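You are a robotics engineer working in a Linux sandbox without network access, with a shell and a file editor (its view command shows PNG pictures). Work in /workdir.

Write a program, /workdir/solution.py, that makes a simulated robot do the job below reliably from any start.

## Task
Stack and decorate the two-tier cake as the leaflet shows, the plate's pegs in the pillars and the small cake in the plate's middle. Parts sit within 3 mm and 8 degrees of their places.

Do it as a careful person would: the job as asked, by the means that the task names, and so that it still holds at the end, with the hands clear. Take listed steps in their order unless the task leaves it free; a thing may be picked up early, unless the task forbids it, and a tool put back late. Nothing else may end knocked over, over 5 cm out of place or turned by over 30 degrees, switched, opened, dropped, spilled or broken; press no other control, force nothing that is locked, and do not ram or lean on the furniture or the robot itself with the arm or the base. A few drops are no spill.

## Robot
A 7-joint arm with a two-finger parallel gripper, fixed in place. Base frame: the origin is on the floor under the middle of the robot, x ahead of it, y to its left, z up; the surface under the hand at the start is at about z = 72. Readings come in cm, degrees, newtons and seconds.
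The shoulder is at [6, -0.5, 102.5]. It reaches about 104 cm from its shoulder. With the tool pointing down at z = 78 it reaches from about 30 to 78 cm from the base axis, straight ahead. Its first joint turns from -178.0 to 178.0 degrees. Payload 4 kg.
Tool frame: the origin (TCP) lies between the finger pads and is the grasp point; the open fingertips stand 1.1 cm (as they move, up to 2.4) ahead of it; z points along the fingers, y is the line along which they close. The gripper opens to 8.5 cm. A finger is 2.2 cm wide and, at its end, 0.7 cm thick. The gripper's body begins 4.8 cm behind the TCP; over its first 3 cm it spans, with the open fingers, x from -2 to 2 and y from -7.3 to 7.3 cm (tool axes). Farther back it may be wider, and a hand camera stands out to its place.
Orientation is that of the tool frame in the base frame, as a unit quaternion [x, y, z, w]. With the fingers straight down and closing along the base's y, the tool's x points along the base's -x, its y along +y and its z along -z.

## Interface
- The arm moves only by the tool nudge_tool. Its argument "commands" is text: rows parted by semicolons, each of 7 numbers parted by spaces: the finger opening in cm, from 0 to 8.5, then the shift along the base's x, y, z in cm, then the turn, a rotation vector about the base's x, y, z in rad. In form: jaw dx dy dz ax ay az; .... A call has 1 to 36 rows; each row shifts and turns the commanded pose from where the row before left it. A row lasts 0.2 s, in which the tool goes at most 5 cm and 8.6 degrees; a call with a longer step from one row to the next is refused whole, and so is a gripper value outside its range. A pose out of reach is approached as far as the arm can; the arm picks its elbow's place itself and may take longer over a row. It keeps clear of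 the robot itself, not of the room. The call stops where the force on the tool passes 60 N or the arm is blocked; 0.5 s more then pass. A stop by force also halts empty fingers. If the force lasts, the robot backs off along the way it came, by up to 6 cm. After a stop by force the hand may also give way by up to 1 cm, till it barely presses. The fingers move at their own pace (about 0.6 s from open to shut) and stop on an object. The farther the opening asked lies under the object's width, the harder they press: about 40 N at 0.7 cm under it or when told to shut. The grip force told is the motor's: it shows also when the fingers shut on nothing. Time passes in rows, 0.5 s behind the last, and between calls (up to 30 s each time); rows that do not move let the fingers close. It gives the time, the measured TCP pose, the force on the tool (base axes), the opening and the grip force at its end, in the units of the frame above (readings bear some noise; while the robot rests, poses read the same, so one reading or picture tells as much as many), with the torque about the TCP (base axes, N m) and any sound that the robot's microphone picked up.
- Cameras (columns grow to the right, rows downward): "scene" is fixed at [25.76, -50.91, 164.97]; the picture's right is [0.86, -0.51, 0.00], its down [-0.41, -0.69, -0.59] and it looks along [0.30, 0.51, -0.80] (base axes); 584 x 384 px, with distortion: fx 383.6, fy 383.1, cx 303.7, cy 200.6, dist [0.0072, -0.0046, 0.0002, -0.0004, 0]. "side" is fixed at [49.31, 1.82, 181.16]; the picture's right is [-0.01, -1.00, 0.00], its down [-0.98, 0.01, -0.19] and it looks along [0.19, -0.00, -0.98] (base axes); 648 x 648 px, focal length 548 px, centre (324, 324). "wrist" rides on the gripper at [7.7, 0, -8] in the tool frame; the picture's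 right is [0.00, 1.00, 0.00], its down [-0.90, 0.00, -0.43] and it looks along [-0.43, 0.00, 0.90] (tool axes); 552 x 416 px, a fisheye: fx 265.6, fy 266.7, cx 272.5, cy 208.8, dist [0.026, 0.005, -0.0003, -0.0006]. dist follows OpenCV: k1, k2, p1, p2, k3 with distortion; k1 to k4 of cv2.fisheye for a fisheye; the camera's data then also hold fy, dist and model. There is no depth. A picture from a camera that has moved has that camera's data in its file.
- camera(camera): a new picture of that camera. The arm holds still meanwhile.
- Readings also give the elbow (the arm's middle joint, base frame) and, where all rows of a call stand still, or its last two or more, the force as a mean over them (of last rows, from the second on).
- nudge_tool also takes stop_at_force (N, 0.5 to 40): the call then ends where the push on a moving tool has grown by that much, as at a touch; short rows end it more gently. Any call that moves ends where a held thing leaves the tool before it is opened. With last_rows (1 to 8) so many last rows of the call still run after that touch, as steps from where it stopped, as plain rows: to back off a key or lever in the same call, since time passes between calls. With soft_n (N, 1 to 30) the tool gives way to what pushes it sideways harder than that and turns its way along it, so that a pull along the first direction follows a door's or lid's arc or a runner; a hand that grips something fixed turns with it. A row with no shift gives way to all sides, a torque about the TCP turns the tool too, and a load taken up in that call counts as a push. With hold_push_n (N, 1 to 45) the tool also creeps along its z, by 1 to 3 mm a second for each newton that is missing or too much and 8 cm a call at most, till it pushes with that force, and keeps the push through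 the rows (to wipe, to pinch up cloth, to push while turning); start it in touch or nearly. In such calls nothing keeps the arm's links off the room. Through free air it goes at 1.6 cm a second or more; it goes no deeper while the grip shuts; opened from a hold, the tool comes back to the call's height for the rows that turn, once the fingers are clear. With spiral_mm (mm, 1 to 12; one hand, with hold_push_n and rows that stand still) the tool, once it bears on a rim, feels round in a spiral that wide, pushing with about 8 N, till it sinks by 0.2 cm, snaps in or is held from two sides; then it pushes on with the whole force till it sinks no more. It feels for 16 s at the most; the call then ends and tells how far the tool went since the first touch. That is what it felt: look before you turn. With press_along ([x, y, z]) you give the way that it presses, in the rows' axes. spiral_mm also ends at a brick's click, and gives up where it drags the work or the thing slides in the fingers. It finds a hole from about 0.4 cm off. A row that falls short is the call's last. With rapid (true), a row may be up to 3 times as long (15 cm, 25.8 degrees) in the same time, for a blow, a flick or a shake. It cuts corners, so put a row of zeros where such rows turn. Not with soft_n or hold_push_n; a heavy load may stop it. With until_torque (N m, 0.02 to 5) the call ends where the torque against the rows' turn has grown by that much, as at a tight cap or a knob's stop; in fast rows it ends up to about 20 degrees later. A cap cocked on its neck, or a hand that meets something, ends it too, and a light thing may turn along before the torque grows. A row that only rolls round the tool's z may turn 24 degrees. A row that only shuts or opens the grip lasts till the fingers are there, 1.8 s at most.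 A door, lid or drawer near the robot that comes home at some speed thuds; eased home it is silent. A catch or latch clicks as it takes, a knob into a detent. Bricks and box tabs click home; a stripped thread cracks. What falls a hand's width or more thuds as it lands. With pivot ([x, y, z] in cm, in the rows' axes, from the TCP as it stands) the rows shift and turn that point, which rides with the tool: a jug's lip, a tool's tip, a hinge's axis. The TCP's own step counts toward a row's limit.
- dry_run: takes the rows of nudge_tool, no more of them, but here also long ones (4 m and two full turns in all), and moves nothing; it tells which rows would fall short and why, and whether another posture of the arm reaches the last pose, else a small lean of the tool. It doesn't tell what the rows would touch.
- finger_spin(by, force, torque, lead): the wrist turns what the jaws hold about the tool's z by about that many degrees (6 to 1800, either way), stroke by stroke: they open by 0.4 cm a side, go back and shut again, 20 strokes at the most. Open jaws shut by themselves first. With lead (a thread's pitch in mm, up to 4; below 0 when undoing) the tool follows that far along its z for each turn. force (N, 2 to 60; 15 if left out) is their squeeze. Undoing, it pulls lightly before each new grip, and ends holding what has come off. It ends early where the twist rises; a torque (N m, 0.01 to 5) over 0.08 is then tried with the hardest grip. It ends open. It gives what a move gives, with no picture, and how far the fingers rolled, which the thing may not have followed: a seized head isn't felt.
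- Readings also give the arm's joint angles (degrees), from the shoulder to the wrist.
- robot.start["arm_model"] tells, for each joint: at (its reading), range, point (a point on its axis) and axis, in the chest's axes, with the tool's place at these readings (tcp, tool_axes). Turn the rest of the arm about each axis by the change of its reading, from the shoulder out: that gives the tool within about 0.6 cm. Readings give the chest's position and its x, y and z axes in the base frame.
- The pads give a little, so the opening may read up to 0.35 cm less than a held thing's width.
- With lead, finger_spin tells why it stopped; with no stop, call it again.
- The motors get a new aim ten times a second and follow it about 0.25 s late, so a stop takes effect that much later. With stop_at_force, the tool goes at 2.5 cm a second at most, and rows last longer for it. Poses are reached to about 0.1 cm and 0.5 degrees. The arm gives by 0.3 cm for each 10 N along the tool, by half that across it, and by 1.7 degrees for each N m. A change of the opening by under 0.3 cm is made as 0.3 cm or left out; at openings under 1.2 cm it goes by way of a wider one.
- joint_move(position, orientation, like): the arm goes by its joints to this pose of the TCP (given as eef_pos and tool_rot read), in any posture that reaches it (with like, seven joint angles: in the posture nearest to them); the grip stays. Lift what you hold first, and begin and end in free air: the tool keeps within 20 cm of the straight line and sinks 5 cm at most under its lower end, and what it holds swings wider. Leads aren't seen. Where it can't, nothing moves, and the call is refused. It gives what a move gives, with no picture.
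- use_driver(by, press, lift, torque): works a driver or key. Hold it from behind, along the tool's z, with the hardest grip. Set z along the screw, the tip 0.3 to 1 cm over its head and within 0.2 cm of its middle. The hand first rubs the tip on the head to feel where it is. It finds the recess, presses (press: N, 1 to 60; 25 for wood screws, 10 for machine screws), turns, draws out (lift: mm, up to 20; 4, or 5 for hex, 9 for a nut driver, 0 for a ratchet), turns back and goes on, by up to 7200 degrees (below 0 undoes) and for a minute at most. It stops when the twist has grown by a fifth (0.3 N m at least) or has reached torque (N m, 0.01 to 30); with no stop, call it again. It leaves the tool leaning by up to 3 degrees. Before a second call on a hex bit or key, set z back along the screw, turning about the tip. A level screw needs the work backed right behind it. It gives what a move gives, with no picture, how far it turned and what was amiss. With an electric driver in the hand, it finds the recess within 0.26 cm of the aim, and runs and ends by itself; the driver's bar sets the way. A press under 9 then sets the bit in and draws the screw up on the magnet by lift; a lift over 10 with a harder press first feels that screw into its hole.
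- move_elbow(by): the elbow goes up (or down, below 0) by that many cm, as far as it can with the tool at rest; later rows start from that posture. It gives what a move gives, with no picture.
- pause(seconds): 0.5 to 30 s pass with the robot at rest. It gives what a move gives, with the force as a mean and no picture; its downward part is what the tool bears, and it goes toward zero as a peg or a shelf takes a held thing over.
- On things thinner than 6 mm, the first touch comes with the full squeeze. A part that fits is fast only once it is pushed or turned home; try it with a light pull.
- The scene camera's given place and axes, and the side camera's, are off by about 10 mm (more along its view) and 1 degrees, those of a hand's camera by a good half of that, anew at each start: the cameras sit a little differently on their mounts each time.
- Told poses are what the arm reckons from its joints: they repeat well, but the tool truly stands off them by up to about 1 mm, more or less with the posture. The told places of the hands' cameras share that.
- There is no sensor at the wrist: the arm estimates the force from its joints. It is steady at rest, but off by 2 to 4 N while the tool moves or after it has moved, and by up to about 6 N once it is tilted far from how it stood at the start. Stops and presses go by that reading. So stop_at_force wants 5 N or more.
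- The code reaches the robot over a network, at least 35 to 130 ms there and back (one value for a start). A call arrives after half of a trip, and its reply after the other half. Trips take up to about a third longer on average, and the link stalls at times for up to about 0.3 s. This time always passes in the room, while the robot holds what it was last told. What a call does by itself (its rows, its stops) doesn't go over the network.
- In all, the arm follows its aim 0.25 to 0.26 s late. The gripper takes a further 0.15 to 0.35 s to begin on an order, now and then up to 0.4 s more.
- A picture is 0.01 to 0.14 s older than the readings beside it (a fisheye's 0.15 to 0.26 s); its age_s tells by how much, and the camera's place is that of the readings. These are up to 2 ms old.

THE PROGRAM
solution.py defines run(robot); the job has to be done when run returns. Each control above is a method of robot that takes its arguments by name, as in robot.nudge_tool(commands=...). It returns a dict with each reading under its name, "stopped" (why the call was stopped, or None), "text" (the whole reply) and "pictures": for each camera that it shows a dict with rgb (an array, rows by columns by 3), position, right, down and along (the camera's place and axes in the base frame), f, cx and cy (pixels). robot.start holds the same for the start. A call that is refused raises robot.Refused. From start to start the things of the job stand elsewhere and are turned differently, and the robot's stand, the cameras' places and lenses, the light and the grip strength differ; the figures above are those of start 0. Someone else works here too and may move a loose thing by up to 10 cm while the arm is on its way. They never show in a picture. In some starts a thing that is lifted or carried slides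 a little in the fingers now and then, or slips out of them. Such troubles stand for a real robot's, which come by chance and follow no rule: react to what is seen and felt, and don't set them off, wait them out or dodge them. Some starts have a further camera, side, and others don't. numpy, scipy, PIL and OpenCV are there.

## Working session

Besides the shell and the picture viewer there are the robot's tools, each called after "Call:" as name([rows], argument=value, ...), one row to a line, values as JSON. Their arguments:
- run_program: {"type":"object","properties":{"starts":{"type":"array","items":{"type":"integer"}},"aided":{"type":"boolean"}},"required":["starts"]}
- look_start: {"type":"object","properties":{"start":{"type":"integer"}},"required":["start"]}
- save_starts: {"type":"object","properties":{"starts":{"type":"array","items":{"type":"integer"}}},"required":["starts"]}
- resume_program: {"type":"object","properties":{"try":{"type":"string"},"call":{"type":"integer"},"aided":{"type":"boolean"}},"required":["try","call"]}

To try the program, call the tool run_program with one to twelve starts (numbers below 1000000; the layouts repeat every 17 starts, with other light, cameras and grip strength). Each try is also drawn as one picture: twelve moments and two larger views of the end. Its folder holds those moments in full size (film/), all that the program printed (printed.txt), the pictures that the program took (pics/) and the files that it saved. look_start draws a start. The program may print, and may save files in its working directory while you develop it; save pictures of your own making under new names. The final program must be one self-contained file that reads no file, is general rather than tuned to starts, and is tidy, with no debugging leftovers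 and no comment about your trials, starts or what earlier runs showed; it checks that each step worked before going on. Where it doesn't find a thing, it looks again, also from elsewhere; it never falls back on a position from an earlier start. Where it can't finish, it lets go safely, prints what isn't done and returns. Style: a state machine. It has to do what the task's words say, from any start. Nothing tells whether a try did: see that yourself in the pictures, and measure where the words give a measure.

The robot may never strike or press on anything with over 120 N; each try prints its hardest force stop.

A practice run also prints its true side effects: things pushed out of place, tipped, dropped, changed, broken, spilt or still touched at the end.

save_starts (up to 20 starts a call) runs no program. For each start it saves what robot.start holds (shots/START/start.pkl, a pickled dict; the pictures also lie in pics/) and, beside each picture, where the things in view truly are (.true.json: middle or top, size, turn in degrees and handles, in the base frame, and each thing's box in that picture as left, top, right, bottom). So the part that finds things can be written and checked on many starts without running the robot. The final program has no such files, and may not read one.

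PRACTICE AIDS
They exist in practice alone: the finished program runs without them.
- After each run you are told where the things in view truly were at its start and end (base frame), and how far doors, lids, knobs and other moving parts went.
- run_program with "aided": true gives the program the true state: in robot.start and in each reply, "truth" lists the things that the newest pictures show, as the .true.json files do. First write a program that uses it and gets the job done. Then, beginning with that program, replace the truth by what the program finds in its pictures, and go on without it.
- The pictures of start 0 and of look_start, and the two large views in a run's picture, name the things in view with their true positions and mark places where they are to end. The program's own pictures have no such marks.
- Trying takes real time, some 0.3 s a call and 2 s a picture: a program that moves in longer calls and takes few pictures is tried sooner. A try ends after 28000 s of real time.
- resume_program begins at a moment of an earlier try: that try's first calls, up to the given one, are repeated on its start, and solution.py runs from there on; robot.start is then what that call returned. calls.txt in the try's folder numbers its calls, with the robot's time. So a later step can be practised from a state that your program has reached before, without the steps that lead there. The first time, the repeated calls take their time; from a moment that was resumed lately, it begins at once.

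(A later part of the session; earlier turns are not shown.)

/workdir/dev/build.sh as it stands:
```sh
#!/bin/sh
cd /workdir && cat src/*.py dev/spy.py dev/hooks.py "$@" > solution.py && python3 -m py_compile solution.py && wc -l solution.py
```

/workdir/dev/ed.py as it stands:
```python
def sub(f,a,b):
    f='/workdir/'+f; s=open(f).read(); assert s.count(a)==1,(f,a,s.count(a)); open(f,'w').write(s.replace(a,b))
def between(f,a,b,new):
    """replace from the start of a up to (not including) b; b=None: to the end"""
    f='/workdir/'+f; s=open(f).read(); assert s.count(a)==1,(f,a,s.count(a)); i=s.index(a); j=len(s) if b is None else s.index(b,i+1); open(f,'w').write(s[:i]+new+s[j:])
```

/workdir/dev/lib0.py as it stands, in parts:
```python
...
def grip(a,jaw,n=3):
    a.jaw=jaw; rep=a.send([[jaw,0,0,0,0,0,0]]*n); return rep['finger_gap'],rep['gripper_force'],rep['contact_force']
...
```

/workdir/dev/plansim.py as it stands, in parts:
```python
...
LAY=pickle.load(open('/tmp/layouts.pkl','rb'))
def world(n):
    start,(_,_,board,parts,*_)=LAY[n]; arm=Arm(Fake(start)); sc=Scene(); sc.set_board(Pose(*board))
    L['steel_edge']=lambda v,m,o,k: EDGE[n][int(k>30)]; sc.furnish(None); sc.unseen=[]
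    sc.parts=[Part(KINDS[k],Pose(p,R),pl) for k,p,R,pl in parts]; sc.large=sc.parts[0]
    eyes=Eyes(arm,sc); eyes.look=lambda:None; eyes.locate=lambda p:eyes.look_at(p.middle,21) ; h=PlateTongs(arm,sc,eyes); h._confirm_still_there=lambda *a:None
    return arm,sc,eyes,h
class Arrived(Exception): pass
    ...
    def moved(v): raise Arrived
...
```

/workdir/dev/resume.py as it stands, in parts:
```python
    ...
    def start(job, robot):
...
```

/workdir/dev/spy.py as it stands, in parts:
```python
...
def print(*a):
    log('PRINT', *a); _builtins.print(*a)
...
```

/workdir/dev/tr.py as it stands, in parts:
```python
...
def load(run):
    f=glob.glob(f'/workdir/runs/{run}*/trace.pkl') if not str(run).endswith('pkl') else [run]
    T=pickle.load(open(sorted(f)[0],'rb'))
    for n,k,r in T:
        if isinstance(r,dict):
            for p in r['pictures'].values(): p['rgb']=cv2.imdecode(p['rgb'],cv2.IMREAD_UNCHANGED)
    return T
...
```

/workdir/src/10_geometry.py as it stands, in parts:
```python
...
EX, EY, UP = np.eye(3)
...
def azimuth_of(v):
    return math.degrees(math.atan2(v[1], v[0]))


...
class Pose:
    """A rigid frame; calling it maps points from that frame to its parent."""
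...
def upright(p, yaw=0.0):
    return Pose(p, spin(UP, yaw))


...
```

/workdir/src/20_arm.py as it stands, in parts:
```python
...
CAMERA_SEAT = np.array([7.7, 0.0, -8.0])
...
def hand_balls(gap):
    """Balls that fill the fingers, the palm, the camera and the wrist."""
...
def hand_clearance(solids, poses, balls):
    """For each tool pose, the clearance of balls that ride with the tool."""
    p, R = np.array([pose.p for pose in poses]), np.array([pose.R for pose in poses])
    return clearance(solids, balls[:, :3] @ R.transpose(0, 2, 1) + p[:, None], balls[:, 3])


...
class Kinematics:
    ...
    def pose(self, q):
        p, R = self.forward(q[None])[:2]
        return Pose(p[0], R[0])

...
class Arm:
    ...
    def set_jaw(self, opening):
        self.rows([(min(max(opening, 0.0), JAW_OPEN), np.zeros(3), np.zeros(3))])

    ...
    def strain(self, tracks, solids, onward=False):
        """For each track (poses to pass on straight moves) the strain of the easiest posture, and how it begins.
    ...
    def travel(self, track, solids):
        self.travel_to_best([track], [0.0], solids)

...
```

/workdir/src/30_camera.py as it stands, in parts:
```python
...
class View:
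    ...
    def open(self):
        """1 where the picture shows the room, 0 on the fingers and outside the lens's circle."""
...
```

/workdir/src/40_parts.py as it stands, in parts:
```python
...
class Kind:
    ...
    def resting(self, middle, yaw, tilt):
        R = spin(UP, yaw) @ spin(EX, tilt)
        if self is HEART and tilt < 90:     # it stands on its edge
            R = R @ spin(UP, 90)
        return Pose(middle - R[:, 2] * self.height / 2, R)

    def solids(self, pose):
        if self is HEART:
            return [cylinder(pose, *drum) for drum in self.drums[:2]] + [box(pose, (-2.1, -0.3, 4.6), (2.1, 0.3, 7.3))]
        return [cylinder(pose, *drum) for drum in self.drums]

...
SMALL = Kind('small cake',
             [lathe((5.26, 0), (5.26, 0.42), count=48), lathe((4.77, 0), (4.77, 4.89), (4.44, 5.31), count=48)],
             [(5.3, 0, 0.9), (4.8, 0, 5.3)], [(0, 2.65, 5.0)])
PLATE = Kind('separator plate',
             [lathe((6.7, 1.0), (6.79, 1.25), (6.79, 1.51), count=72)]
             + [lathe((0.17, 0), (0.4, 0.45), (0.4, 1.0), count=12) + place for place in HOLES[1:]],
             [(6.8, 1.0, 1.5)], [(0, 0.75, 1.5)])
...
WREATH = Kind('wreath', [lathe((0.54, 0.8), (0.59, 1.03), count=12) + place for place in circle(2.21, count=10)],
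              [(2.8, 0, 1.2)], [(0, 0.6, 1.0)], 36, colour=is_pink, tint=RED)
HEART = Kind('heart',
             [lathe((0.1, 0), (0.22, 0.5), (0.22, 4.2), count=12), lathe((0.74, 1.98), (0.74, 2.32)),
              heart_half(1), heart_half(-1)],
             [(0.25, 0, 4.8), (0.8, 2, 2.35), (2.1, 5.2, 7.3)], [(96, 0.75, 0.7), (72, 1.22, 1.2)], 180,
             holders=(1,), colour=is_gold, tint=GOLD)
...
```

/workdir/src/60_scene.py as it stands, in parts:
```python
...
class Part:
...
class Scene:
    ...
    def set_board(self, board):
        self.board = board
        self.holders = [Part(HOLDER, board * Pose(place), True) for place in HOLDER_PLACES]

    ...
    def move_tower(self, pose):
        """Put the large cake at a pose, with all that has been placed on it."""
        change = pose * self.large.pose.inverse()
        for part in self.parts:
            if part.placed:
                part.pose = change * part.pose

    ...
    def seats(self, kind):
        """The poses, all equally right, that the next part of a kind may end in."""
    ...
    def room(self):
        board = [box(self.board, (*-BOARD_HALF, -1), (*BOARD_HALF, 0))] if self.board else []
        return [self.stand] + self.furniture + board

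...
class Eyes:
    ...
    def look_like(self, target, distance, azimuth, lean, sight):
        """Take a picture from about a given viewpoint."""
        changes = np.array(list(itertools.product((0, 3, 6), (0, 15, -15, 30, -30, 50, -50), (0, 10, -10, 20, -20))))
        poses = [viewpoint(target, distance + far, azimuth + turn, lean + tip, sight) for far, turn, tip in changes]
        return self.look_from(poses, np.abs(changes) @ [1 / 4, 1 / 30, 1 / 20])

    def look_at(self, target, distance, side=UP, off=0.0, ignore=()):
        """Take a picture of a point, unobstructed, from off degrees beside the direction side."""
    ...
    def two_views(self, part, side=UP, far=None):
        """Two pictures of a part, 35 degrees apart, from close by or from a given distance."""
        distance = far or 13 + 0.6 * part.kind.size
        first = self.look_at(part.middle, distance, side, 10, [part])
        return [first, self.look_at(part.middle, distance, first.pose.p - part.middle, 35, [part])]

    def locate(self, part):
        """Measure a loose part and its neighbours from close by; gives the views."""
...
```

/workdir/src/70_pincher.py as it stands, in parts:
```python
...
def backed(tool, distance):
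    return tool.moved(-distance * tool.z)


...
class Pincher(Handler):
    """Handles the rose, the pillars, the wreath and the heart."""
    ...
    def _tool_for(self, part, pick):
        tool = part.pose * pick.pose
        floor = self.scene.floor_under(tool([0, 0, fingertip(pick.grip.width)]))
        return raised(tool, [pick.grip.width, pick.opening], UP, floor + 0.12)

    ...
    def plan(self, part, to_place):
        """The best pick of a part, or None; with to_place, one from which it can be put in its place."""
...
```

```bash
cd /workdir && cat dev/plansim.py && cat dev/resume2.py && cat dev/res.sh && cat dev/hooks.py | head -80 && ls shots | tr '\n' ' '
```

```text
import sys; sys.path.insert(0,'/workdir/dev')
from rp import *
EDGE=[(19.7,43.9),(21,41.5),(22.4,43.1),(19.9,44),(19.7,43.8),(19.7,40.2),(21.2,42.8),(19.7,43.1),(20.3,43.3),(19.7,44.4),(20.4,41.6),(19.7,43.4),(19.7,40.2),(20.4,41.5),(19.7,41),(19.7,44.3),(21.6,41.2)]
class Fake:
    class Refused(Exception): pass
    def __init__(s,start):
        s.start=start; s.k=Kinematics(start); s.q=np.radians(start['joint angles']); s.gap=8.5; s.aim=s.k.pose(s.q)
    def r(s):
        p=s.k.pose(s.q); return {'eef_pos':p.p,'tool_rot':Rotation.from_matrix(p.R).as_quat(),'joint angles':np.degrees(s.q),'finger_gap':s.gap,'gripper_force':30,'contact_force':[0,0,0],'stopped':None}
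    def pause(s,**k): return s.r()
    def joint_move(s,position,like,orientation):
        s.aim=Pose(position,Rotation.from_quat(orientation).as_matrix()); s.q=s.k.exact(np.radians(like),s.aim); return s.r()
    def nudge_tool(s,commands,**k):
        for row in commands.split(';'):
            v=np.array(row.split(),float); s.gap=max(v[0],0.45); s.aim=Pose(s.aim.p+v[1:4],Rotation.from_rotvec(v[4:]).as_matrix()@s.aim.R)
        q,st=s.k.postures([s.aim]); q,st=q[0],st[0]; near=s.k.exact(s.q,s.aim)
        c=np.where(norm(q-near)<1.0,np.minimum(st,20),np.inf)+2*norm(q-near)
        s.q=s.k.exact(q[c.argmin()],s.aim) if np.isfinite(c.min()) else near
        return s.r()
def layouts():
    out={}
    for f in sorted(glob.glob('/workdir/runs/*/notes.pkl')):
        n=int(f.split('start')[1].split('/')[0])%17
        S=[x for x in pickle.load(open(f,'rb')) if x[0]=='state' and sum(p[0]=='pillar' and p[3] for p in x[3])==4 and any(p[0]=='separator plate' and not p[3] for p in x[3])]
        if S: out[n]=(f,S[0])
    return {n:(tr.load(f.replace('notes','trace'))[0][2],s) for n,(f,s) in sorted(out.items())}
if not os.path.exists('/tmp/layouts.pkl'): pickle.dump(layouts(),open('/tmp/layouts.pkl','wb'))
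LAY=pickle.load(open('/tmp/layouts.pkl','rb'))
def world(n):
    start,(_,_,board,parts,*_)=LAY[n]; arm=Arm(Fake(start)); sc=Scene(); sc.set_board(Pose(*board))
    L['steel_edge']=lambda v,m,o,k: EDGE[n][int(k>30)]; sc.furnish(None); sc.unseen=[]
    sc.parts=[Part(KINDS[k],Pose(p,R),pl) for k,p,R,pl in parts]; sc.large=sc.parts[0]
    eyes=Eyes(arm,sc); eyes.look=lambda:None; eyes.locate=lambda p:eyes.look_at(p.middle,21) ; h=PlateTongs(arm,sc,eyes); h._confirm_still_there=lambda *a:None
    return arm,sc,eyes,h
class Arrived(Exception): pass
def trial(n,rng,shift=None):
    import copy
    arm,sc,eyes,h=world(n); part=sc.loose(PLATE)[0]
    for _ in range(200):
        p=part.pose.p+(np.append(rng.uniform(-7,7,2),0) if shift is None else shift)
        if shift is not None or overhang(sc.board,p)<-6 and hand_clearance(sc.things(part),[Pose(p)],PLATE.balls(Pose()))[0]>0.3: part.pose=Pose(p); break
    yaw=rng.uniform(0,90); out=''
    def moved(v): raise Arrived
    h._tower_has_moved=moved
    for k in range(4):
        try:
            h.take(part,True); true=h._nominal_hold(h.lifted,yaw+rng.normal(0,3))
            h._fit_discs=lambda *a:[1]; eyes.look=lambda:type('V',(),{'tool':arm.pose}); h._fit_pegs=lambda v,d:arm.pose*true
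            h.measure()
        except Setback as e: return out+f'[{e}]'
        save=arm.robot.q.copy(),arm.robot.aim,arm.way_out,part.pose,h.yaw,arm.aim
        def restore(): arm.robot.q,arm.robot.aim,arm.way_out,part.pose,h.yaw,arm.aim=save[0].copy(),*save[1:]; arm.rest(); h.resting=False
        try: h.park(); can=True
        except Setback: can=False
        restore()
        try: h.put()
        except Arrived: return out+('Y' if can else 'y')
        except Setback as e: return out+f'[{e}]'
        if not can: return out+'STUCK'
        out+='p'; h.park(); yaw=azimuth_of(part.pose.x); h.let_go()
    return out
if __name__=='__main__':
    for n in eval(sys.argv[1]):
        if n in LAY:
            rng=np.random.default_rng(n); t=time.time(); print(n,' '.join(trial(n,rng) for _ in range(int(sys.argv[2]))),'%.0fs'%(time.time()-t),flush=True)


# ---- development: go on from a hand-made state
def _resume2(start, state, things, setup):
    first = _pickle.load(open(f'/workdir/shots/{start}/start.pkl', 'rb')); first = _pack(first)
    board, corr = _pickle.load(open(f'/workdir/dev/state{state}.pkl', 'rb')); init = Job.__init__
    def begin(job, robot):
        now = robot.pause(seconds=0.5); robot.start = first; robot.trace[0] = ('start', {}, first)
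        init(job, robot); job.arm._read(now); job.arm.aim = job.arm.pose; job.arm.jaw = min(now['finger_gap'], 8.5)
        sc = job.scene; sc.set_board(Pose(*board)); globals()['steel_edge'] = lambda v, m, o, n: [(19.7,43.9),(21,41.5),(22.4,43.1),(19.9,44),(19.7,43.8),(19.7,40.2),(21.2,42.8),(19.7,43.1),(20.3,43.3),(19.7,44.4),(20.4,41.6),(19.7,43.4),(19.7,40.2),(20.4,41.5),(19.7,41),(19.7,44.3),(21.6,41.2)][start % 17][int(n > 30)]; sc.furnish(None); sc.unseen = []
        x, y, yaw, upto = things; top = upright((x, y, BOARD_TOP), yaw)
        sc.large = Part(LARGE, top, True); sc.parts = [sc.large]
        for kind in Job.ORDER[:upto]:
            for _ in range(sc.WANTED[kind]): sc.parts.append(Part(kind, sc.seats(kind)[0], True))
        cam = job.eyes.camera; cam.correction = Pose(*corr); cam.doubt = 0.25
        robot.notes.append(('cal', *corr)); log('@ calibrated before')
        def once(): del job.survey; return setup(job)
        job.survey = once
    Job.__init__ = begin
#!/bin/sh
# usage: res.sh run call
cd /workdir && echo "_resume('$1', $2)" > /tmp/res_args.py && sh dev/build.sh dev/resume.py /tmp/res_args.py


# ---- development hooks
_TN = {'pillar': 'cake pillar', 'heart': 'heart topper', 'rose': 'sugar rose', 'wreath': 'sugar wreath', 'small cake': 'small iced cake', 'separator plate': 'separator plate', 'large cake': 'large iced cake'}
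_SPY = [None]
def _err(kind, pose):
    T = [t for t in (_SPY[0].truth or []) if t['name'] == _TN.get(kind.name)]
    m = kind.middle(pose); s = f'at {m} tilt {angle_between(pose.z, UP):.0f}'
    if T:
        t = min(T, key=lambda t: norm(t['centre'] - m)); s += f" err {m - t['centre']} true tilt {t['tilt']} yaw {t['yaw']}"
    return s
def _hook(cls, name, after=None, before=None):
    if not hasattr(cls, name): return
    f = getattr(cls, name)
    def g(self, *a, **k):
        if before: before(self, *a, **k)
        r = f(self, *a, **k)
        if after: after(self, r, *a, **k)
        return r
    setattr(cls, name, g)
_fit = fit; _QUIET = [0]; _FITS = []
def fit(kind, guess, views, *a, **k):
    pose, shares = _fit(kind, guess, views, *a, **k)
    if not _QUIET[0] and kind is not HOLDER:
        kind is DISC or log(f'@   fit {kind.name} pics {[getattr(v, "n", None) for v in views]} shares {shares} moved {kind.middle(pose) - kind.middle(guess)} turn {np.degrees(norm(guess.turn_to(pose))):.1f}', _err(kind, pose))
        _SPY[0].notes.append(('fit', kind.name, [v.n for v in views], (guess.p, guess.R), (pose.p, pose.R), shares))
    return pose, shares
_laid_flat = laid_flat
def laid_flat(kind, pose, views):
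    _QUIET[0] += 1; p = _laid_flat(kind, pose, views); _QUIET[0] -= 1; p is pose and log('@     NOT flat', _err(kind, p)); return p
_dot_offsets = dot_offsets
def dot_offsets(view, points, within, *a):
    o = _dot_offsets(view, points, within, *a); a or log(f'@   dots pic {view.n} z {points[0][2]:.1f}', str(o[:, :2].round(2).tolist()).replace('[nan, nan]', '-')); return o
_calibrate = calibrate
def calibrate(camera, views, top):
    t = _calibrate(camera, views, top); c = camera.correction
    _SPY[0].notes.append(('cal', c.p, c.R)); log('@ calibrated', c.p, np.degrees(Pose().turn_to(c)), _err(LARGE, t.moved(-LARGE_HEIGHT * UP)), 'yaw %.1f z %.2f' % (azimuth_of(t.x), t.p[2])); return t
_hook(Camera, 'look', after=lambda s, v: setattr(v, 'n', _SPY[0].npic - 1))
_hook(Search, 'find', before=lambda s, k: _QUIET.__setitem__(0, 1), after=lambda s, r, k: (_QUIET.__setitem__(0, 0), log('@   found', k.name, r and _err(k, r))))
for _n in ('survey', 'search', 'take', 'measure', 'put', 'park', 'release', 'check', 'centre', 'recover', 'finish'):
    _hook(Job, _n, before=lambda s, _n=_n: log('@ ==', _n, s.part and s.part.kind.name, s.part and s.part.middle, f'call {len(_SPY[0].trace)} pic {_SPY[0].npic}'))
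_hook(Pincher, 'plan', after=lambda s, r, p, seats: log('@   plan', p.kind.name, p.middle, bool(seats), r and (r.grip.height, r.grip.slant, r.opening, round(r.cost, 2))))
_CR = []
_hook(Arm, 'creep', before=lambda s, goals, point, *a: _CR.__setitem__(slice(None), [list(goals), point, []]), after=lambda s, r, *a: log('@   creep left %.2f' % r, ' '.join(_CR[2]), s.force, s.stopped and s.stopped[:30]))
_hook(Arm, 'glide_to_best', after=lambda s, r, t, c, *a: log('@   glide', r, r is not None and round(c[r], 2), s.pose.p, 'z', s.pose.z, 'x', s.pose.x, 'q', np.degrees(s.q).round()))
_hook(CakeFork, '_see', after=lambda s, r, p, *a: log('@   see ahead %.2f gap %.2f/%.1f' % (r, s.arm.gap, s.arm.squeeze), s.arm.force, _err(SMALL, p.pose)))
_hook(Handler, '_holding', after=lambda s, r, p, h: log('@   hold', p.kind.name, h(p.kind.height / 2 * UP), 'z', h.z, 'x', h.x, _err(p.kind, s.arm.pose * h), 'my yaw %.1f' % azimuth_of((s.arm.pose * h).x)))
_drift = drift
def drift(*a):
    r = _drift(*a); log('@   drift %.1f' % r); return r
def _at_stop(s, r, view, px):
    if px == 7: log('@   in hand', _err(s.scene.held.kind, s.arm.pose * s.hold), 'seat', s.scene.seats(s.scene.held.kind)[0].p)
_hook(Pincher, '_has_shifted', after=_at_stop)
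_hook(Pincher, '_fit_hold', before=lambda s, v: _QUIET.__setitem__(0, 1), after=lambda s, r, v: (_QUIET.__setitem__(0, 0), r and fit(s.scene.held.kind, v.tool * r, [v], np.full(6, 1e-4), reaches=(2.5,))))
_hook(Pincher, '_follow_roll', before=lambda s, v, m: _QUIET.__setitem__(0, 1), after=lambda s, r, v, m: (_QUIET.__setitem__(0, 0), log('@   roll', r, '%.1f' % np.degrees(np.arcsin(s.hold.z[1])), 'pic', v.n)))
_hook(CakeFork, '_rock', after=lambda s, r, d: log('@   rocked %.2f' % (d @ s.arm.pose.x), [len(t[1]['commands'].split(';')) for t in _SPY[0].trace[-3:] if t[0] == 'nudge_tool']))
_hook(Arm, 'pinch', after=lambda s, r, *a: (r or s.robot.camera(camera='wrist'), log('@   pinch', r, s.gap, s.squeeze, s.pose.p, s.force, r or _SPY[0].npic - 1)))
_hook(Arm, 'feel', after=lambda s, r, goal, *a, **k: _CR and _CR[0] and _CR[2].append('(%d,%d,%d)' % tuple(np.round(100 * (s.pose(_CR[1]) - _CR[0].pop(0)(_CR[1]))))))
_setback = Setback.__init__
Setback.__init__ = lambda s, *a: (_setback(s, *a), log('@ SETBACK', *a))[0]

def _snap(job):
    sc = job.scene; n = sum(not isinstance(t[2], str) for t in _SPY[0].trace) - 1 + _BASE[0]
    _SPY[0].notes.append(('state', n, (sc.board.p, sc.board.R), [(p.kind.name, p.pose.p, p.pose.R, p.placed) for p in sc.parts], (job.eyes.camera.correction.p, job.eyes.camera.correction.R), job.eyes.camera.gain, job.centred))
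    log('@ == choose at', n)
_BASE = [0]
_hook(Job, 'choose', before=_snap)
_hook(Eyes, 'measure_top_tier', after=lambda s, r: log('@   top tier miss', r[:2], _err(SMALL, s.scene.placed(SMALL)[0].pose), [(w.pose.p - s.scene.placed(SMALL)[0].pose.p)[:2] for w in s.scene.placed(WREATH)]))
_hook(CakeFork, '_push', before=lambda s, g, a: log('@   push to', g, round(a)))
_hook(CakeFork, '_stroke', before=lambda s, g: log('@   stroke', round(norm(g), 2)))
_hook(PlateTongs, '_fit_discs', after=lambda s, r, v, *a: log('@   disc', v.n, len(r), r and _err(PLATE, r[0]), r and (v.tool.inverse() * r[0])(UP) - s.hold(UP)))
_hook(Eyes, 'find_on_tower', before=lambda s, k: _QUIET.__setitem__(0, 1), after=lambda s, r, k: (_QUIET.__setitem__(0, 0), log('@   on tower', k.name, r and _err(k, r.pose))))
_sinking = sinking
def sinking(*a):
    r = _sinking(*a); log('@   sinking %.2f' % r, [(t['name'][:5], t['centre']) for t in _SPY[0].truth or [] if t['name'] in ('sugar wreath', 'heart topper')]); return r
_recover = Job.recover
def _recover2(self):
    import sys as _s
    return _recover(self)
_print0 = print
0 1 10 101 102 104 108 11 12 13 14 15 16 2 3 4 5 6 7 8 9 
```

```bash
cd /workdir && cat src/10_geometry.py src/40_parts.py
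```

```text
"""Stack and decorate the two-tier cake with one arm and its wrist camera.

The job is a state machine (class Job). Lengths are in cm, in the robot's base frame
unless a frame is named. A part's own frame has its origin in the middle of its foot
and its z along its upright axis.
"""
import itertools
import math
from dataclasses import dataclass, replace

import cv2
import numpy as np
from scipy.optimize import least_squares
from scipy.spatial.transform import Rotation


class Setback(Exception):
    """A step did not work out; the state machine looks again and retries it."""


# ---------------------------------------------------------------------- geometry

EX, EY, UP = np.eye(3)


def norm(v):
    return np.linalg.norm(v, axis=-1)


def unit(v):
    v = np.asarray(v, float)
    return v / np.maximum(norm(v), 1e-12)[..., None]


def level(v):
    """The horizontal part of a vector."""
    return np.asarray(v, float) * [1, 1, 0]


def heading(azimuth, dip=0.0):
    """The direction at an azimuth, dipping below the horizontal (degrees)."""
    a, d = math.radians(azimuth), math.radians(dip)
    return np.array([math.cos(a) * math.cos(d), math.sin(a) * math.cos(d), -math.sin(d)])


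def azimuth_of(v):
    return math.degrees(math.atan2(v[1], v[0]))


def wrap(angle, period=360.0):
    return (angle + period / 2) % period - period / 2


def angle_between(a, b):
    return math.degrees(math.acos(np.clip(unit(a) @ unit(b), -1, 1)))


def spin(axis, degrees):
    return Rotation.from_rotvec(unit(axis) * math.radians(degrees)).as_matrix()


def axes(z, x):
    """The rotation with this z axis whose x axis comes nearest to x."""
    z = unit(z)
    x = unit(x - z * np.dot(x, z))
    return np.column_stack([x, np.cross(z, x), z])


def circle(radius, z=0.0, count=48):
    a = np.arange(count) * 2 * np.pi / count
    return np.column_stack([radius * np.cos(a), radius * np.sin(a), np.full(count, float(z))])


def cheapest(costs, count):
    """The indices of the lowest finite costs, in order."""
    return [int(index) for index in np.argsort(costs)[:count] if np.isfinite(costs[index])]


class Pose:
    """A rigid frame; calling it maps points from that frame to its parent."""

    def __init__(self, p=(0, 0, 0), R=np.eye(3)):
        self.p, self.R = np.array(p, float), np.array(R, float)
        self.x, self.y, self.z = self.R.T

    def __call__(self, points):
        return np.asarray(points, float) @ self.R.T + self.p

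    def __mul__(self, other):
        return Pose(self(other.p), self.R @ other.R)

    def inverse(self):
        return Pose(-self.p @ self.R, self.R.T)

    def moved(self, shift):
        return Pose(self.p + shift, self.R)

    def turned(self, rotation, about):
        return Pose(rotation @ (self.p - about) + about, rotation @ self.R)

    def turn_to(self, other):
        """The rotation vector that takes this frame's axes to the other's."""
        return Rotation.from_matrix(other.R @ self.R.T).as_rotvec()

    def towards(self, other, share):
        turn = Rotation.from_rotvec(share * self.turn_to(other)).as_matrix()
        return Pose(self.p + share * (other.p - self.p), turn @ self.R)


def upright(p, yaw=0.0):
    return Pose(p, spin(UP, yaw))


def yawed(yaw):
    return Pose(R=spin(UP, yaw))


# A solid is a function that gives the distance of points from its surface.

def box(pose, low, high):
    middle, half = np.add(high, low) / 2, np.subtract(high, low) / 2
    local = pose.inverse()

    def distance(points):
        d = np.abs(local(points) - middle) - half
        return norm(np.maximum(d, 0)) + np.minimum(d.max(-1), 0)
    return distance


def cylinder(pose, radius, low, high):
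    local = pose.inverse()

    def distance(points):
        q = local(points)
        side = np.hypot(q[..., 0], q[..., 1]) - radius
        end = np.abs(q[..., 2] - (low + high) / 2) - (high - low) / 2
        return np.hypot(np.maximum(side, 0), np.maximum(end, 0)) + np.minimum(np.maximum(side, end), 0)
    return distance


def clearance(solids, centres, radii):
    """The least distance between the solids and each set of balls."""
    return np.min([(solid(centres) - radii).min(-1) for solid in solids], axis=0)


# ---------------------------------------------------------------------- the parts

TABLE_TOP = 72.0
BOARD_TOP = 73.0
BOARD_HALF = np.array([17.0, 36.0])
HOLDER_PLACES = np.array([(-0.65, -15, 0), (10.35, -14.5, 0), (10.87, 13.5, 0),
                          (9.37, 19.5, 0), (10.87, 25.5, 0), (9.37, 31.5, 0)])
LARGE_HEIGHT = 7.72
HOLES = np.array([(0, 0, 0), (1, 1, 0), (-1, 1, 0), (-1, -1, 0), (1, -1, 0)]) * 3.4
SPIGOT = 2.0
PEG = 1.0

# Weights of red, green and blue that make a colour's edges stand out against the board; the strongest row counts.
WHITE = ((0.5, -0.68, 0.5),)
RED = ((1, -1, 0),)
GOLD = ((0.56, -0.2, -0.25), (0.2, 0.78, -1.3))     # the second row is for gold that mirrors the board


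def ramp(value, low, high):
    return np.clip((value - low) / (high - low), 0, 1)


def is_green(r, g, b):
    return ramp((g - np.maximum(r, b)) / (g + 20), 0.06, 0.16)


def is_pale(r, g, b):
    return (1 - is_green(r, g, b)) * ramp(np.minimum(np.minimum(r, g), b), 90, 130)


def is_grey(r, g, b):
    return 1 - ramp(np.abs(r - g) / (g + 20), 0.12, 0.22)


def is_rose(r, g, b):
    """Red, and the green of a calyx next to it."""
    red = ramp((r - g) / (r + g + 30), 0.22, 0.34) * ramp(b - g, -25, -10)
    calyx = ramp((r - b) / (g + 20), 0.03, 0.1) * (g > r)
    return np.maximum(red, calyx * cv2.dilate(red, np.ones((21, 21), np.uint8)))


def is_pink(r, g, b):
    return ramp((r - g) / (r + g + 30), 0.02, 0.12) * ramp(b - g, -15, 0)


def is_gold(r, g, b):
    glare = 0.8 * ramp(np.minimum(r, g), 150, 180) * (1 - is_green(r, g, b))
    return np.maximum(ramp((np.minimum(r, g) - b) / (r + 30), 0.1, 0.25), glare)


def lathe(*profile, count=24):
    """The corners of a round convex piece with these (radius, z) steps."""
    return np.vstack([circle(radius, z, count) for radius, z in profile])


def heart_half(side):
    rim = np.vstack([circle(1.03, count=24)[:, :2] + (1.05, 6.29), [(0, 3.85)]])
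    return np.array([(side * x, y, z) for x, z in rim for y in (-0.32, 0.32)])


@dataclass(eq=False)
class Kind:
    """What is known beforehand about a sort of part."""
    name: str
    pieces: list                 # convex pieces that make its silhouette
    drums: list                  # (radius, low, high) of the cylinders that bound it
    rests: tuple = ()            # (tilt, height of its middle, height of its widest level) on a flat top
    period: float = 0.0          # degrees after which its upright look repeats; 0 if it is round
    holders: tuple = ()          # the holders that it may stand in
    colour: object = is_pale
    tint: tuple = WHITE

    @property
    def height(self):
        return max(high for _, _, high in self.drums)

    @property
    def size(self):
        return max(self.height, 2 * max(radius for radius, _, _ in self.drums))

    def middle(self, pose):
        return pose([0, 0, self.height / 2])

    def resting(self, middle, yaw, tilt):
        R = spin(UP, yaw) @ spin(EX, tilt)
        if self is HEART and tilt < 90:     # it stands on its edge
            R = R @ spin(UP, 90)
        return Pose(middle - R[:, 2] * self.height / 2, R)

    def solids(self, pose):
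        if self is HEART:
            return [cylinder(pose, *drum) for drum in self.drums[:2]] + [box(pose, (-2.1, -0.3, 4.6), (2.1, 0.3, 7.3))]
        return [cylinder(pose, *drum) for drum in self.drums]

    def balls(self, pose):
        """Balls that roughly fill the part."""
        balls = []
        for radius, low, high in self.drums:
            size = min(radius, (high - low) / 2)
            for z in np.linspace(low + size, high - size, math.ceil((high - low) / size / 2 + 0.2)):
                balls += [(*point, size) for point in pose(circle(radius - size, z, 1 if radius - size < 0.2 else 16))]
        return np.array(balls)


HOLDER = Kind('holder', [lathe((1.15, 0), (1.15, 2.25))], [(1.15, 0, 2.25)])
LARGE = Kind('large cake',
             [lathe((10.5, 0), (10.5, 0.6), count=72), lathe((8.5, 0.6), (8.5, 7.2), (8.0, 7.72), count=72)],
             [(10.5, 0, 0.7), (9.0, 0, 2.2), (8.55, 0, LARGE_HEIGHT)], [(0, LARGE_HEIGHT / 2, 7.4)])
SMALL = Kind('small cake',
             [lathe((5.26, 0), (5.26, 0.42), count=48), lathe((4.77, 0), (4.77, 4.89), (4.44, 5.31), count=48)],
             [(5.3, 0, 0.9), (4.8, 0, 5.3)], [(0, 2.65, 5.0)])
PLATE = Kind('separator plate',
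             [lathe((6.7, 1.0), (6.79, 1.25), (6.79, 1.51), count=72)]
             + [lathe((0.17, 0), (0.4, 0.45), (0.4, 1.0), count=12) + place for place in HOLES[1:]],
             [(6.8, 1.0, 1.5)], [(0, 0.75, 1.5)])
DISC = replace(PLATE, pieces=PLATE.pieces[:1])
PILLAR = Kind('pillar',
              [lathe((0.3, 0), (0.5, 0.35), (0.5, 2)), lathe((1.15, 2), (1.15, 2.5), (0.88, 2.8)),
               lathe((0.86, 2), (0.86, 8)), lathe((1.15, 6.86), (1.15, 8))],
              [(0.5, 0, 2), (1.15, 2, 2.6), (0.9, 2, 8), (1.15, 6.8, 8)], [(90.5, 1.15, 1.15)], holders=(2, 3, 4, 5))
ROSE = Kind('rose',
            [np.vstack([circle(2.09, 3.83, 5), lathe((1.27, 2.3), (1.6, 3.0), (1.43, 4.23), (0.97, 4.71))]),
             lathe((0.1, 0), (0.26, 0.5), (0.26, 1.9), count=12)],
            [(0.3, 0, 2), (1.85, 2, 4.1), (1.3, 4, 4.7)], [(0, 2.35, 3.7), (60, 1.3, 1.9), (180, 2.35, 1.3)], 72,
            colour=is_rose, tint=RED)
WREATH = Kind('wreath', [lathe((0.54, 0.8), (0.59, 1.03), count=12) + place for place in circle(2.21, count=10)],
              [(2.8, 0, 1.2)], [(0, 0.6, 1.0)], 36, colour=is_pink, tint=RED)
HEART = Kind('heart',
             [lathe((0.1, 0), (0.22, 0.5), (0.22, 4.2), count=12), lathe((0.74, 1.98), (0.74, 2.32)),
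              heart_half(1), heart_half(-1)],
             [(0.25, 0, 4.8), (0.8, 2, 2.35), (2.1, 5.2, 7.3)], [(96, 0.75, 0.7), (72, 1.22, 1.2)], 180,
             holders=(1,), colour=is_gold, tint=GOLD)


def is_on_edge(heart):
    return abs(heart.x[2]) > 0.7
```

Call:
save_starts(starts=[133])

```text
shots/133: start.pkl, pics/000_scene.true.json, pics/000_wrist.true.json, pics/000_side.true.json
```

```bash
cd /workdir && cat dev/rp.py | head -30; ls /tmp/layouts.pkl; cat > dev/heartsim.py <<'E'
import sys; sys.path.insert(0,'/workdir/dev')
from plansim import *
def build(n, cake=None):
    arm,sc,eyes,_=world(n)
    sc.parts=[p for p in sc.parts if p.placed]
    for kind in (PLATE,SMALL,WREATH): sc.parts.append(Part(kind,sc.seats(kind)[0],True))
    h=Pincher(arm,sc,eyes); h._confirm_still_there=lambda *a:None
    eyes.locate=lambda p:eyes.look_at(p.middle,18,UP,10,[p])
    return arm,sc,eyes,h
if __name__=='__main__':
    print(sorted(LAY))
    arm,sc,eyes,h=build(14)
    print(sc.board.p,sc.large.pose.p,sc.holders[1].pose.p)
    for yaw in (-90,-86,-94,-82,-98):
      for dz in (0,-0.1,0.1):
        part=Part(HEART,HEART.resting(np.array([64.2,-22.0,76.9+dz]),yaw,0) if False else upright((64.2,-22.0,76.9-3.65+dz),yaw)); sc.parts.append(part)
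        pick=h.plan(part,True); tool=h._tool_for(part,pick)
        track=[backed(tool,7),tool,tool.moved(4*UP)]
        arm.set_jaw(pick.opening); eyes.locate(part)
        try: arm.travel(track,sc.solids()); r='ok'
        except Setback as e: r=str(e)
        print(yaw,dz,pick.grip.height,pick.grip.slant,pick.opening,round(pick.cost,2),tool.z.round(2),arm.strain([track],sc.solids())[0],hand_clearance(sc.room(),track,hand_balls(pick.opening)).round(1),r)
        sc.parts.pop()
E
python3 dev/heartsim.py
```

```text
import sys,time; sys.path.insert(0,'/workdir/dev')
from ds import *
L=lib(); globals().update({k:v for k,v in L.items() if not k.startswith('__')})
KINDS={k.name:k for k in (PILLAR,HEART,ROSE,WREATH,SMALL,PLATE,LARGE,HOLDER)}
def replay(run):
    d=sorted(glob.glob(f'/workdir/runs/{run}'))[0]
    cam,V=views(L,tr.shots(tr.load(d+'/trace.pkl'))); N=pickle.load(open(d+'/notes.pkl','rb'))
    for n in N:
        if n[0]=='cal': cam.correction=Pose(n[1],n[2]); cam.doubt=0.25
    for i,v in enumerate(V): v.n=i
    return V,N
def fits(run,which,size=220,zoom=2,cols=4,guess=False):
    V,N=replay(run); ims=[]; lab=[]
    for n in N:
        if n[0]=='fit':
            for k,sh in zip(n[2],n[5]):
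                if which(n[1],k):
                    ims.append(overlay(L,V[k],KINDS[n[1]],Pose(*n[3 if guess else 4]),size,zoom,(0,0,255) if n[1] in('rose','wreath') else (255,0,0))); lab.append(f'{k} {n[1]} {sh:.2f}')
    mont(ims,cols,'/workdir/v/m.png',lab)
if __name__=='__main__':
    fits(sys.argv[1],eval('lambda name,k:'+sys.argv[2]),*[eval(a) for a in sys.argv[3:]])ls: cannot access '/tmp/layouts.pkl': No such file or directory
Traceback (most recent call last):
  File "/workdir/dev/heartsim.py", line 2, in <module>
    from plansim import *
  File "/workdir/dev/plansim.py", line 27, in <module>
    if not os.path.exists('/tmp/layouts.pkl'): pickle.dump(layouts(),open('/tmp/layouts.pkl','wb'))
                                                           ~~~~~~~^^
  File "/workdir/dev/plansim.py", line 26, in layouts
    return {n:(tr.load(f.replace('notes','trace'))[0][2],s) for n,(f,s) in sorted(out.items())}
               ~~~~~~~^^^^^^^^^^^^^^^^^^^^^^^^^^^^
  File "/workdir/dev/tr.py", line 4, in load
    T=pickle.load(open(sorted(f)[0],'rb'))
                  ~~~~^^^^^^^^^^^^^^^^^^^
FileNotFoundError: [Errno 2] No such file or directory: '/workdir/runs/055_start102/trace.pkl'
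```

```bash
cd /workdir && ls runs/*/notes.pkl | wc -l; ls runs/*/trace.pkl | wc -l; python3 - <<'E'
import sys; sys.path.insert(0,'dev')
from ed import *
s=open('dev/plansim.py').read()
s=s.replace("(tr.load(f.replace('notes','trace'))[0][2],s)","({k:v for k,v in pickle.load(open(f'/workdir/shots/{n}/start.pkl','rb')).items() if k!='pictures'},s)")
open('dev/plansim.py','w').write(s)
E
rm -f /tmp/layouts.pkl; python3 dev/heartsim.py
```

```text
75
41
[0, 1, 2, 3, 4, 5, 6, 7, 8, 9, 10, 11, 12, 13, 14, 15, 16]
[53.48 -7.6  73.  ] [51.91 -7.49 73.03] [ 63.93 -22.03  73.  ]
-90 0 6.25 30 5.7 2.23 [ 0.87  0.   -0.5 ] [0.11] [8.2 4.7 7.6] ok
-90 -0.1 6.25 30 5.7 2.08 [ 0.87  0.   -0.5 ] [0.1] [8.1 4.6 7.6] ok
-90 0.1 6.25 30 5.7 2.08 [ 0.87  0.   -0.5 ] [0.11] [8.3 4.8 7.6] ok
-86 0 6.25 30 5.7 2.06 [ 0.86  0.06 -0.5 ] [0.08] [8.2 4.7 7.4] ok
-86 -0.1 6.25 30 5.7 2.06 [ 0.86  0.06 -0.5 ] [0.08] [8.1 4.6 7.4] ok
-86 0.1 6.25 30 5.7 2.06 [ 0.86  0.06 -0.5 ] [0.09] [8.3 4.8 7.4] ok
-94 0 6.25 50 5.7 3.22 [ 0.64 -0.04 -0.77] [0.3] [10.2  4.9  7.4] ok
-94 -0.1 6.25 50 5.7 3.16 [ 0.64 -0.04 -0.77] [0.29] [10.1  4.8  7.4] ok
-94 0.1 6.25 50 5.7 3.17 [ 0.64 -0.04 -0.77] [0.3] [10.3  5.   7.4] ok
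-82 0 6.25 5 5.7 1.76 [ 0.99  0.14 -0.09] [0.2] [3.4 2.8 6.8] ok
-82 -0.1 6.25 15 5.7 1.78 [ 0.96  0.13 -0.26] [0.11] [6.3 4.5 7.2] ok
-82 0.1 6.25 5 5.7 1.7 [ 0.99  0.14 -0.09] [0.18] [3.5 2.9 6.9] ok
-98 0 6.25 50 5.7 3.32 [ 0.64 -0.09 -0.77] [0.35] [10.2  4.9  7.2] ok
-98 -0.1 6.25 50 5.7 3.21 [ 0.64 -0.09 -0.77] [0.34] [10.1  4.8  7.2] ok
-98 0.1 6.25 50 5.7 3.22 [ 0.64 -0.09 -0.77] [0.35] [10.3  5.   7.2] ok
```

```bash
cd /workdir && cat > dev/heartsim.py <<'E'
import sys; sys.path.insert(0,'/workdir/dev')
from plansim import *
def build(n, upto=(PLATE,SMALL,WREATH)):
    arm,sc,eyes,_=world(n)
    sc.parts=[p for p in sc.parts if p.placed]
    for kind in upto: sc.parts.append(Part(kind,sc.seats(kind)[0],True))
    h=Pincher(arm,sc,eyes); h._confirm_still_there=lambda *a:None
    eyes.look=lambda:type('V',(),{'tool':arm.pose,'pose':Pose(arm.pose(CAMERA_SEAT))})
    eyes.locate=lambda p:eyes.two_views(p)
    return arm,sc,eyes,h
if __name__=='__main__':
    rng=np.random.default_rng(0)
    for k in range(16):
        arm,sc,eyes,h=build(14); sc.set_board(upright((53.6,-7.6,73),azimuth_of(sc.board.x))); sc.move_tower(upright((52.15,-7.55,73)+rng.normal(0,.05,3),1))
        yaw=-90+rng.normal(0,1)
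        part=Part(HEART,upright((64.2,-22.0,76.9-3.65)+rng.normal(0,.05,3),yaw)); sc.parts.append(part)
        eyes.look_like(sc.board((-9,-25,0)),30,0,12,12); eyes.locate(part)
        pick=h.plan(part,True); tool=h._tool_for(part,pick)
        track=[backed(tool,7),tool,tool.moved(4*UP)]
        arm.set_jaw(pick.opening)
        try: arm.travel(track,sc.solids()); r='ok'
        except Setback as e: r=str(e)
        print(round(yaw,1),pick.grip.height,pick.grip.slant,pick.opening,round(pick.cost,2),tool.z.round(2),arm.strain([track],sc.solids())[0],'room over the approach pose',hand_clearance(sc.solids(),[track[0].moved(u*UP) for u in (0,2,4,6,8,10,14)],hand_balls(pick.opening)).round(1),r)
E
python3 dev/heartsim.py
```

```text
-89.9 6.25 30 5.7 2.2 [ 0.87  0.   -0.5 ] [0.22] room over the approach pose [0.8 1.1 1.9 2.9 3.2 3.9 6.5] there is no clear way to a pose
-90.6 6.25 30 5.7 2.2 [ 0.87 -0.01 -0.5 ] [0.22] room over the approach pose [0.7 1.  1.9 2.8 3.1 3.9 6.5] there is no clear way to a pose
-90.3 6.25 30 5.7 2.23 [ 0.87 -0.   -0.5 ] [0.22] room over the approach pose [0.6 0.9 1.8 2.7 3.  3.8 6.4] there is no clear way to a pose
-89.1 6.25 30 5.7 2.19 [ 0.87  0.01 -0.5 ] [0.21] room over the approach pose [1.  1.2 2.  3.1 3.4 4.  6.5] there is no clear way to a pose
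-90.2 6.25 30 5.7 2.2 [ 0.87 -0.   -0.5 ] [0.22] room over the approach pose [0.7 1.  1.9 2.8 3.1 3.9 6.5] there is no clear way to a pose
-89.2 6.25 30 5.7 2.19 [ 0.87  0.01 -0.5 ] [0.21] room over the approach pose [1.  1.3 2.1 3.1 3.4 4.1 6.7] there is no clear way to a pose
-90.3 6.25 30 5.7 2.21 [ 0.87 -0.   -0.5 ] [0.22] room over the approach pose [0.7 1.  1.8 2.7 3.1 3.8 6.5] there is no clear way to a pose
-90.0 6.25 30 5.7 2.2 [ 0.87 -0.   -0.5 ] [0.22] room over the approach pose [0.9 1.2 2.  2.9 3.3 4.  6.6] there is no clear way to a pose
-90.7 6.25 30 5.7 2.21 [ 0.87 -0.01 -0.5 ] [0.23] room over the approach pose [0.7 1.1 2.  2.8 3.2 3.9 6.6] there is no clear way to a pose
-88.4 6.25 30 5.7 2.18 [ 0.87  0.02 -0.5 ] [0.2] room over the approach pose [1.1 1.4 2.1 3.2 3.5 4.1 6.6] there is no clear way to a pose
-90.6 6.25 30 5.7 2.2 [ 0.87 -0.01 -0.5 ] [0.22] room over the approach pose [0.7 0.9 1.8 2.8 3.1 3.8 6.4] there is no clear way to a pose
-89.8 6.25 30 5.7 2.2 [ 0.87  0.   -0.5 ] [0.22] room over the approach pose [0.9 1.1 1.8 2.9 3.2 3.9 6.4] there is no clear way to a pose
-88.7 6.25 30 5.7 2.19 [ 0.87  0.02 -0.5 ] [0.21] room over the approach pose [1.  1.3 2.  3.1 3.4 4.1 6.6] there is no clear way to a pose
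-89.8 6.25 30 5.7 2.19 [ 0.87  0.   -0.5 ] [0.21] room over the approach pose [0.8 1.1 1.9 2.9 3.2 3.9 6.5] there is no clear way to a pose
-89.0 6.25 30 5.7 2.19 [ 0.87  0.01 -0.5 ] [0.21] room over the approach pose [1.  1.3 2.  3.1 3.4 4.1 6.6] there is no clear way to a pose
-92.3 6.25 30 5.7 3.15 [ 0.87 -0.03 -0.5 ] [0.25] room over the approach pose [0.3 0.5 1.5 2.3 2.6 3.5 6.3] there is no clear way to a pose
```

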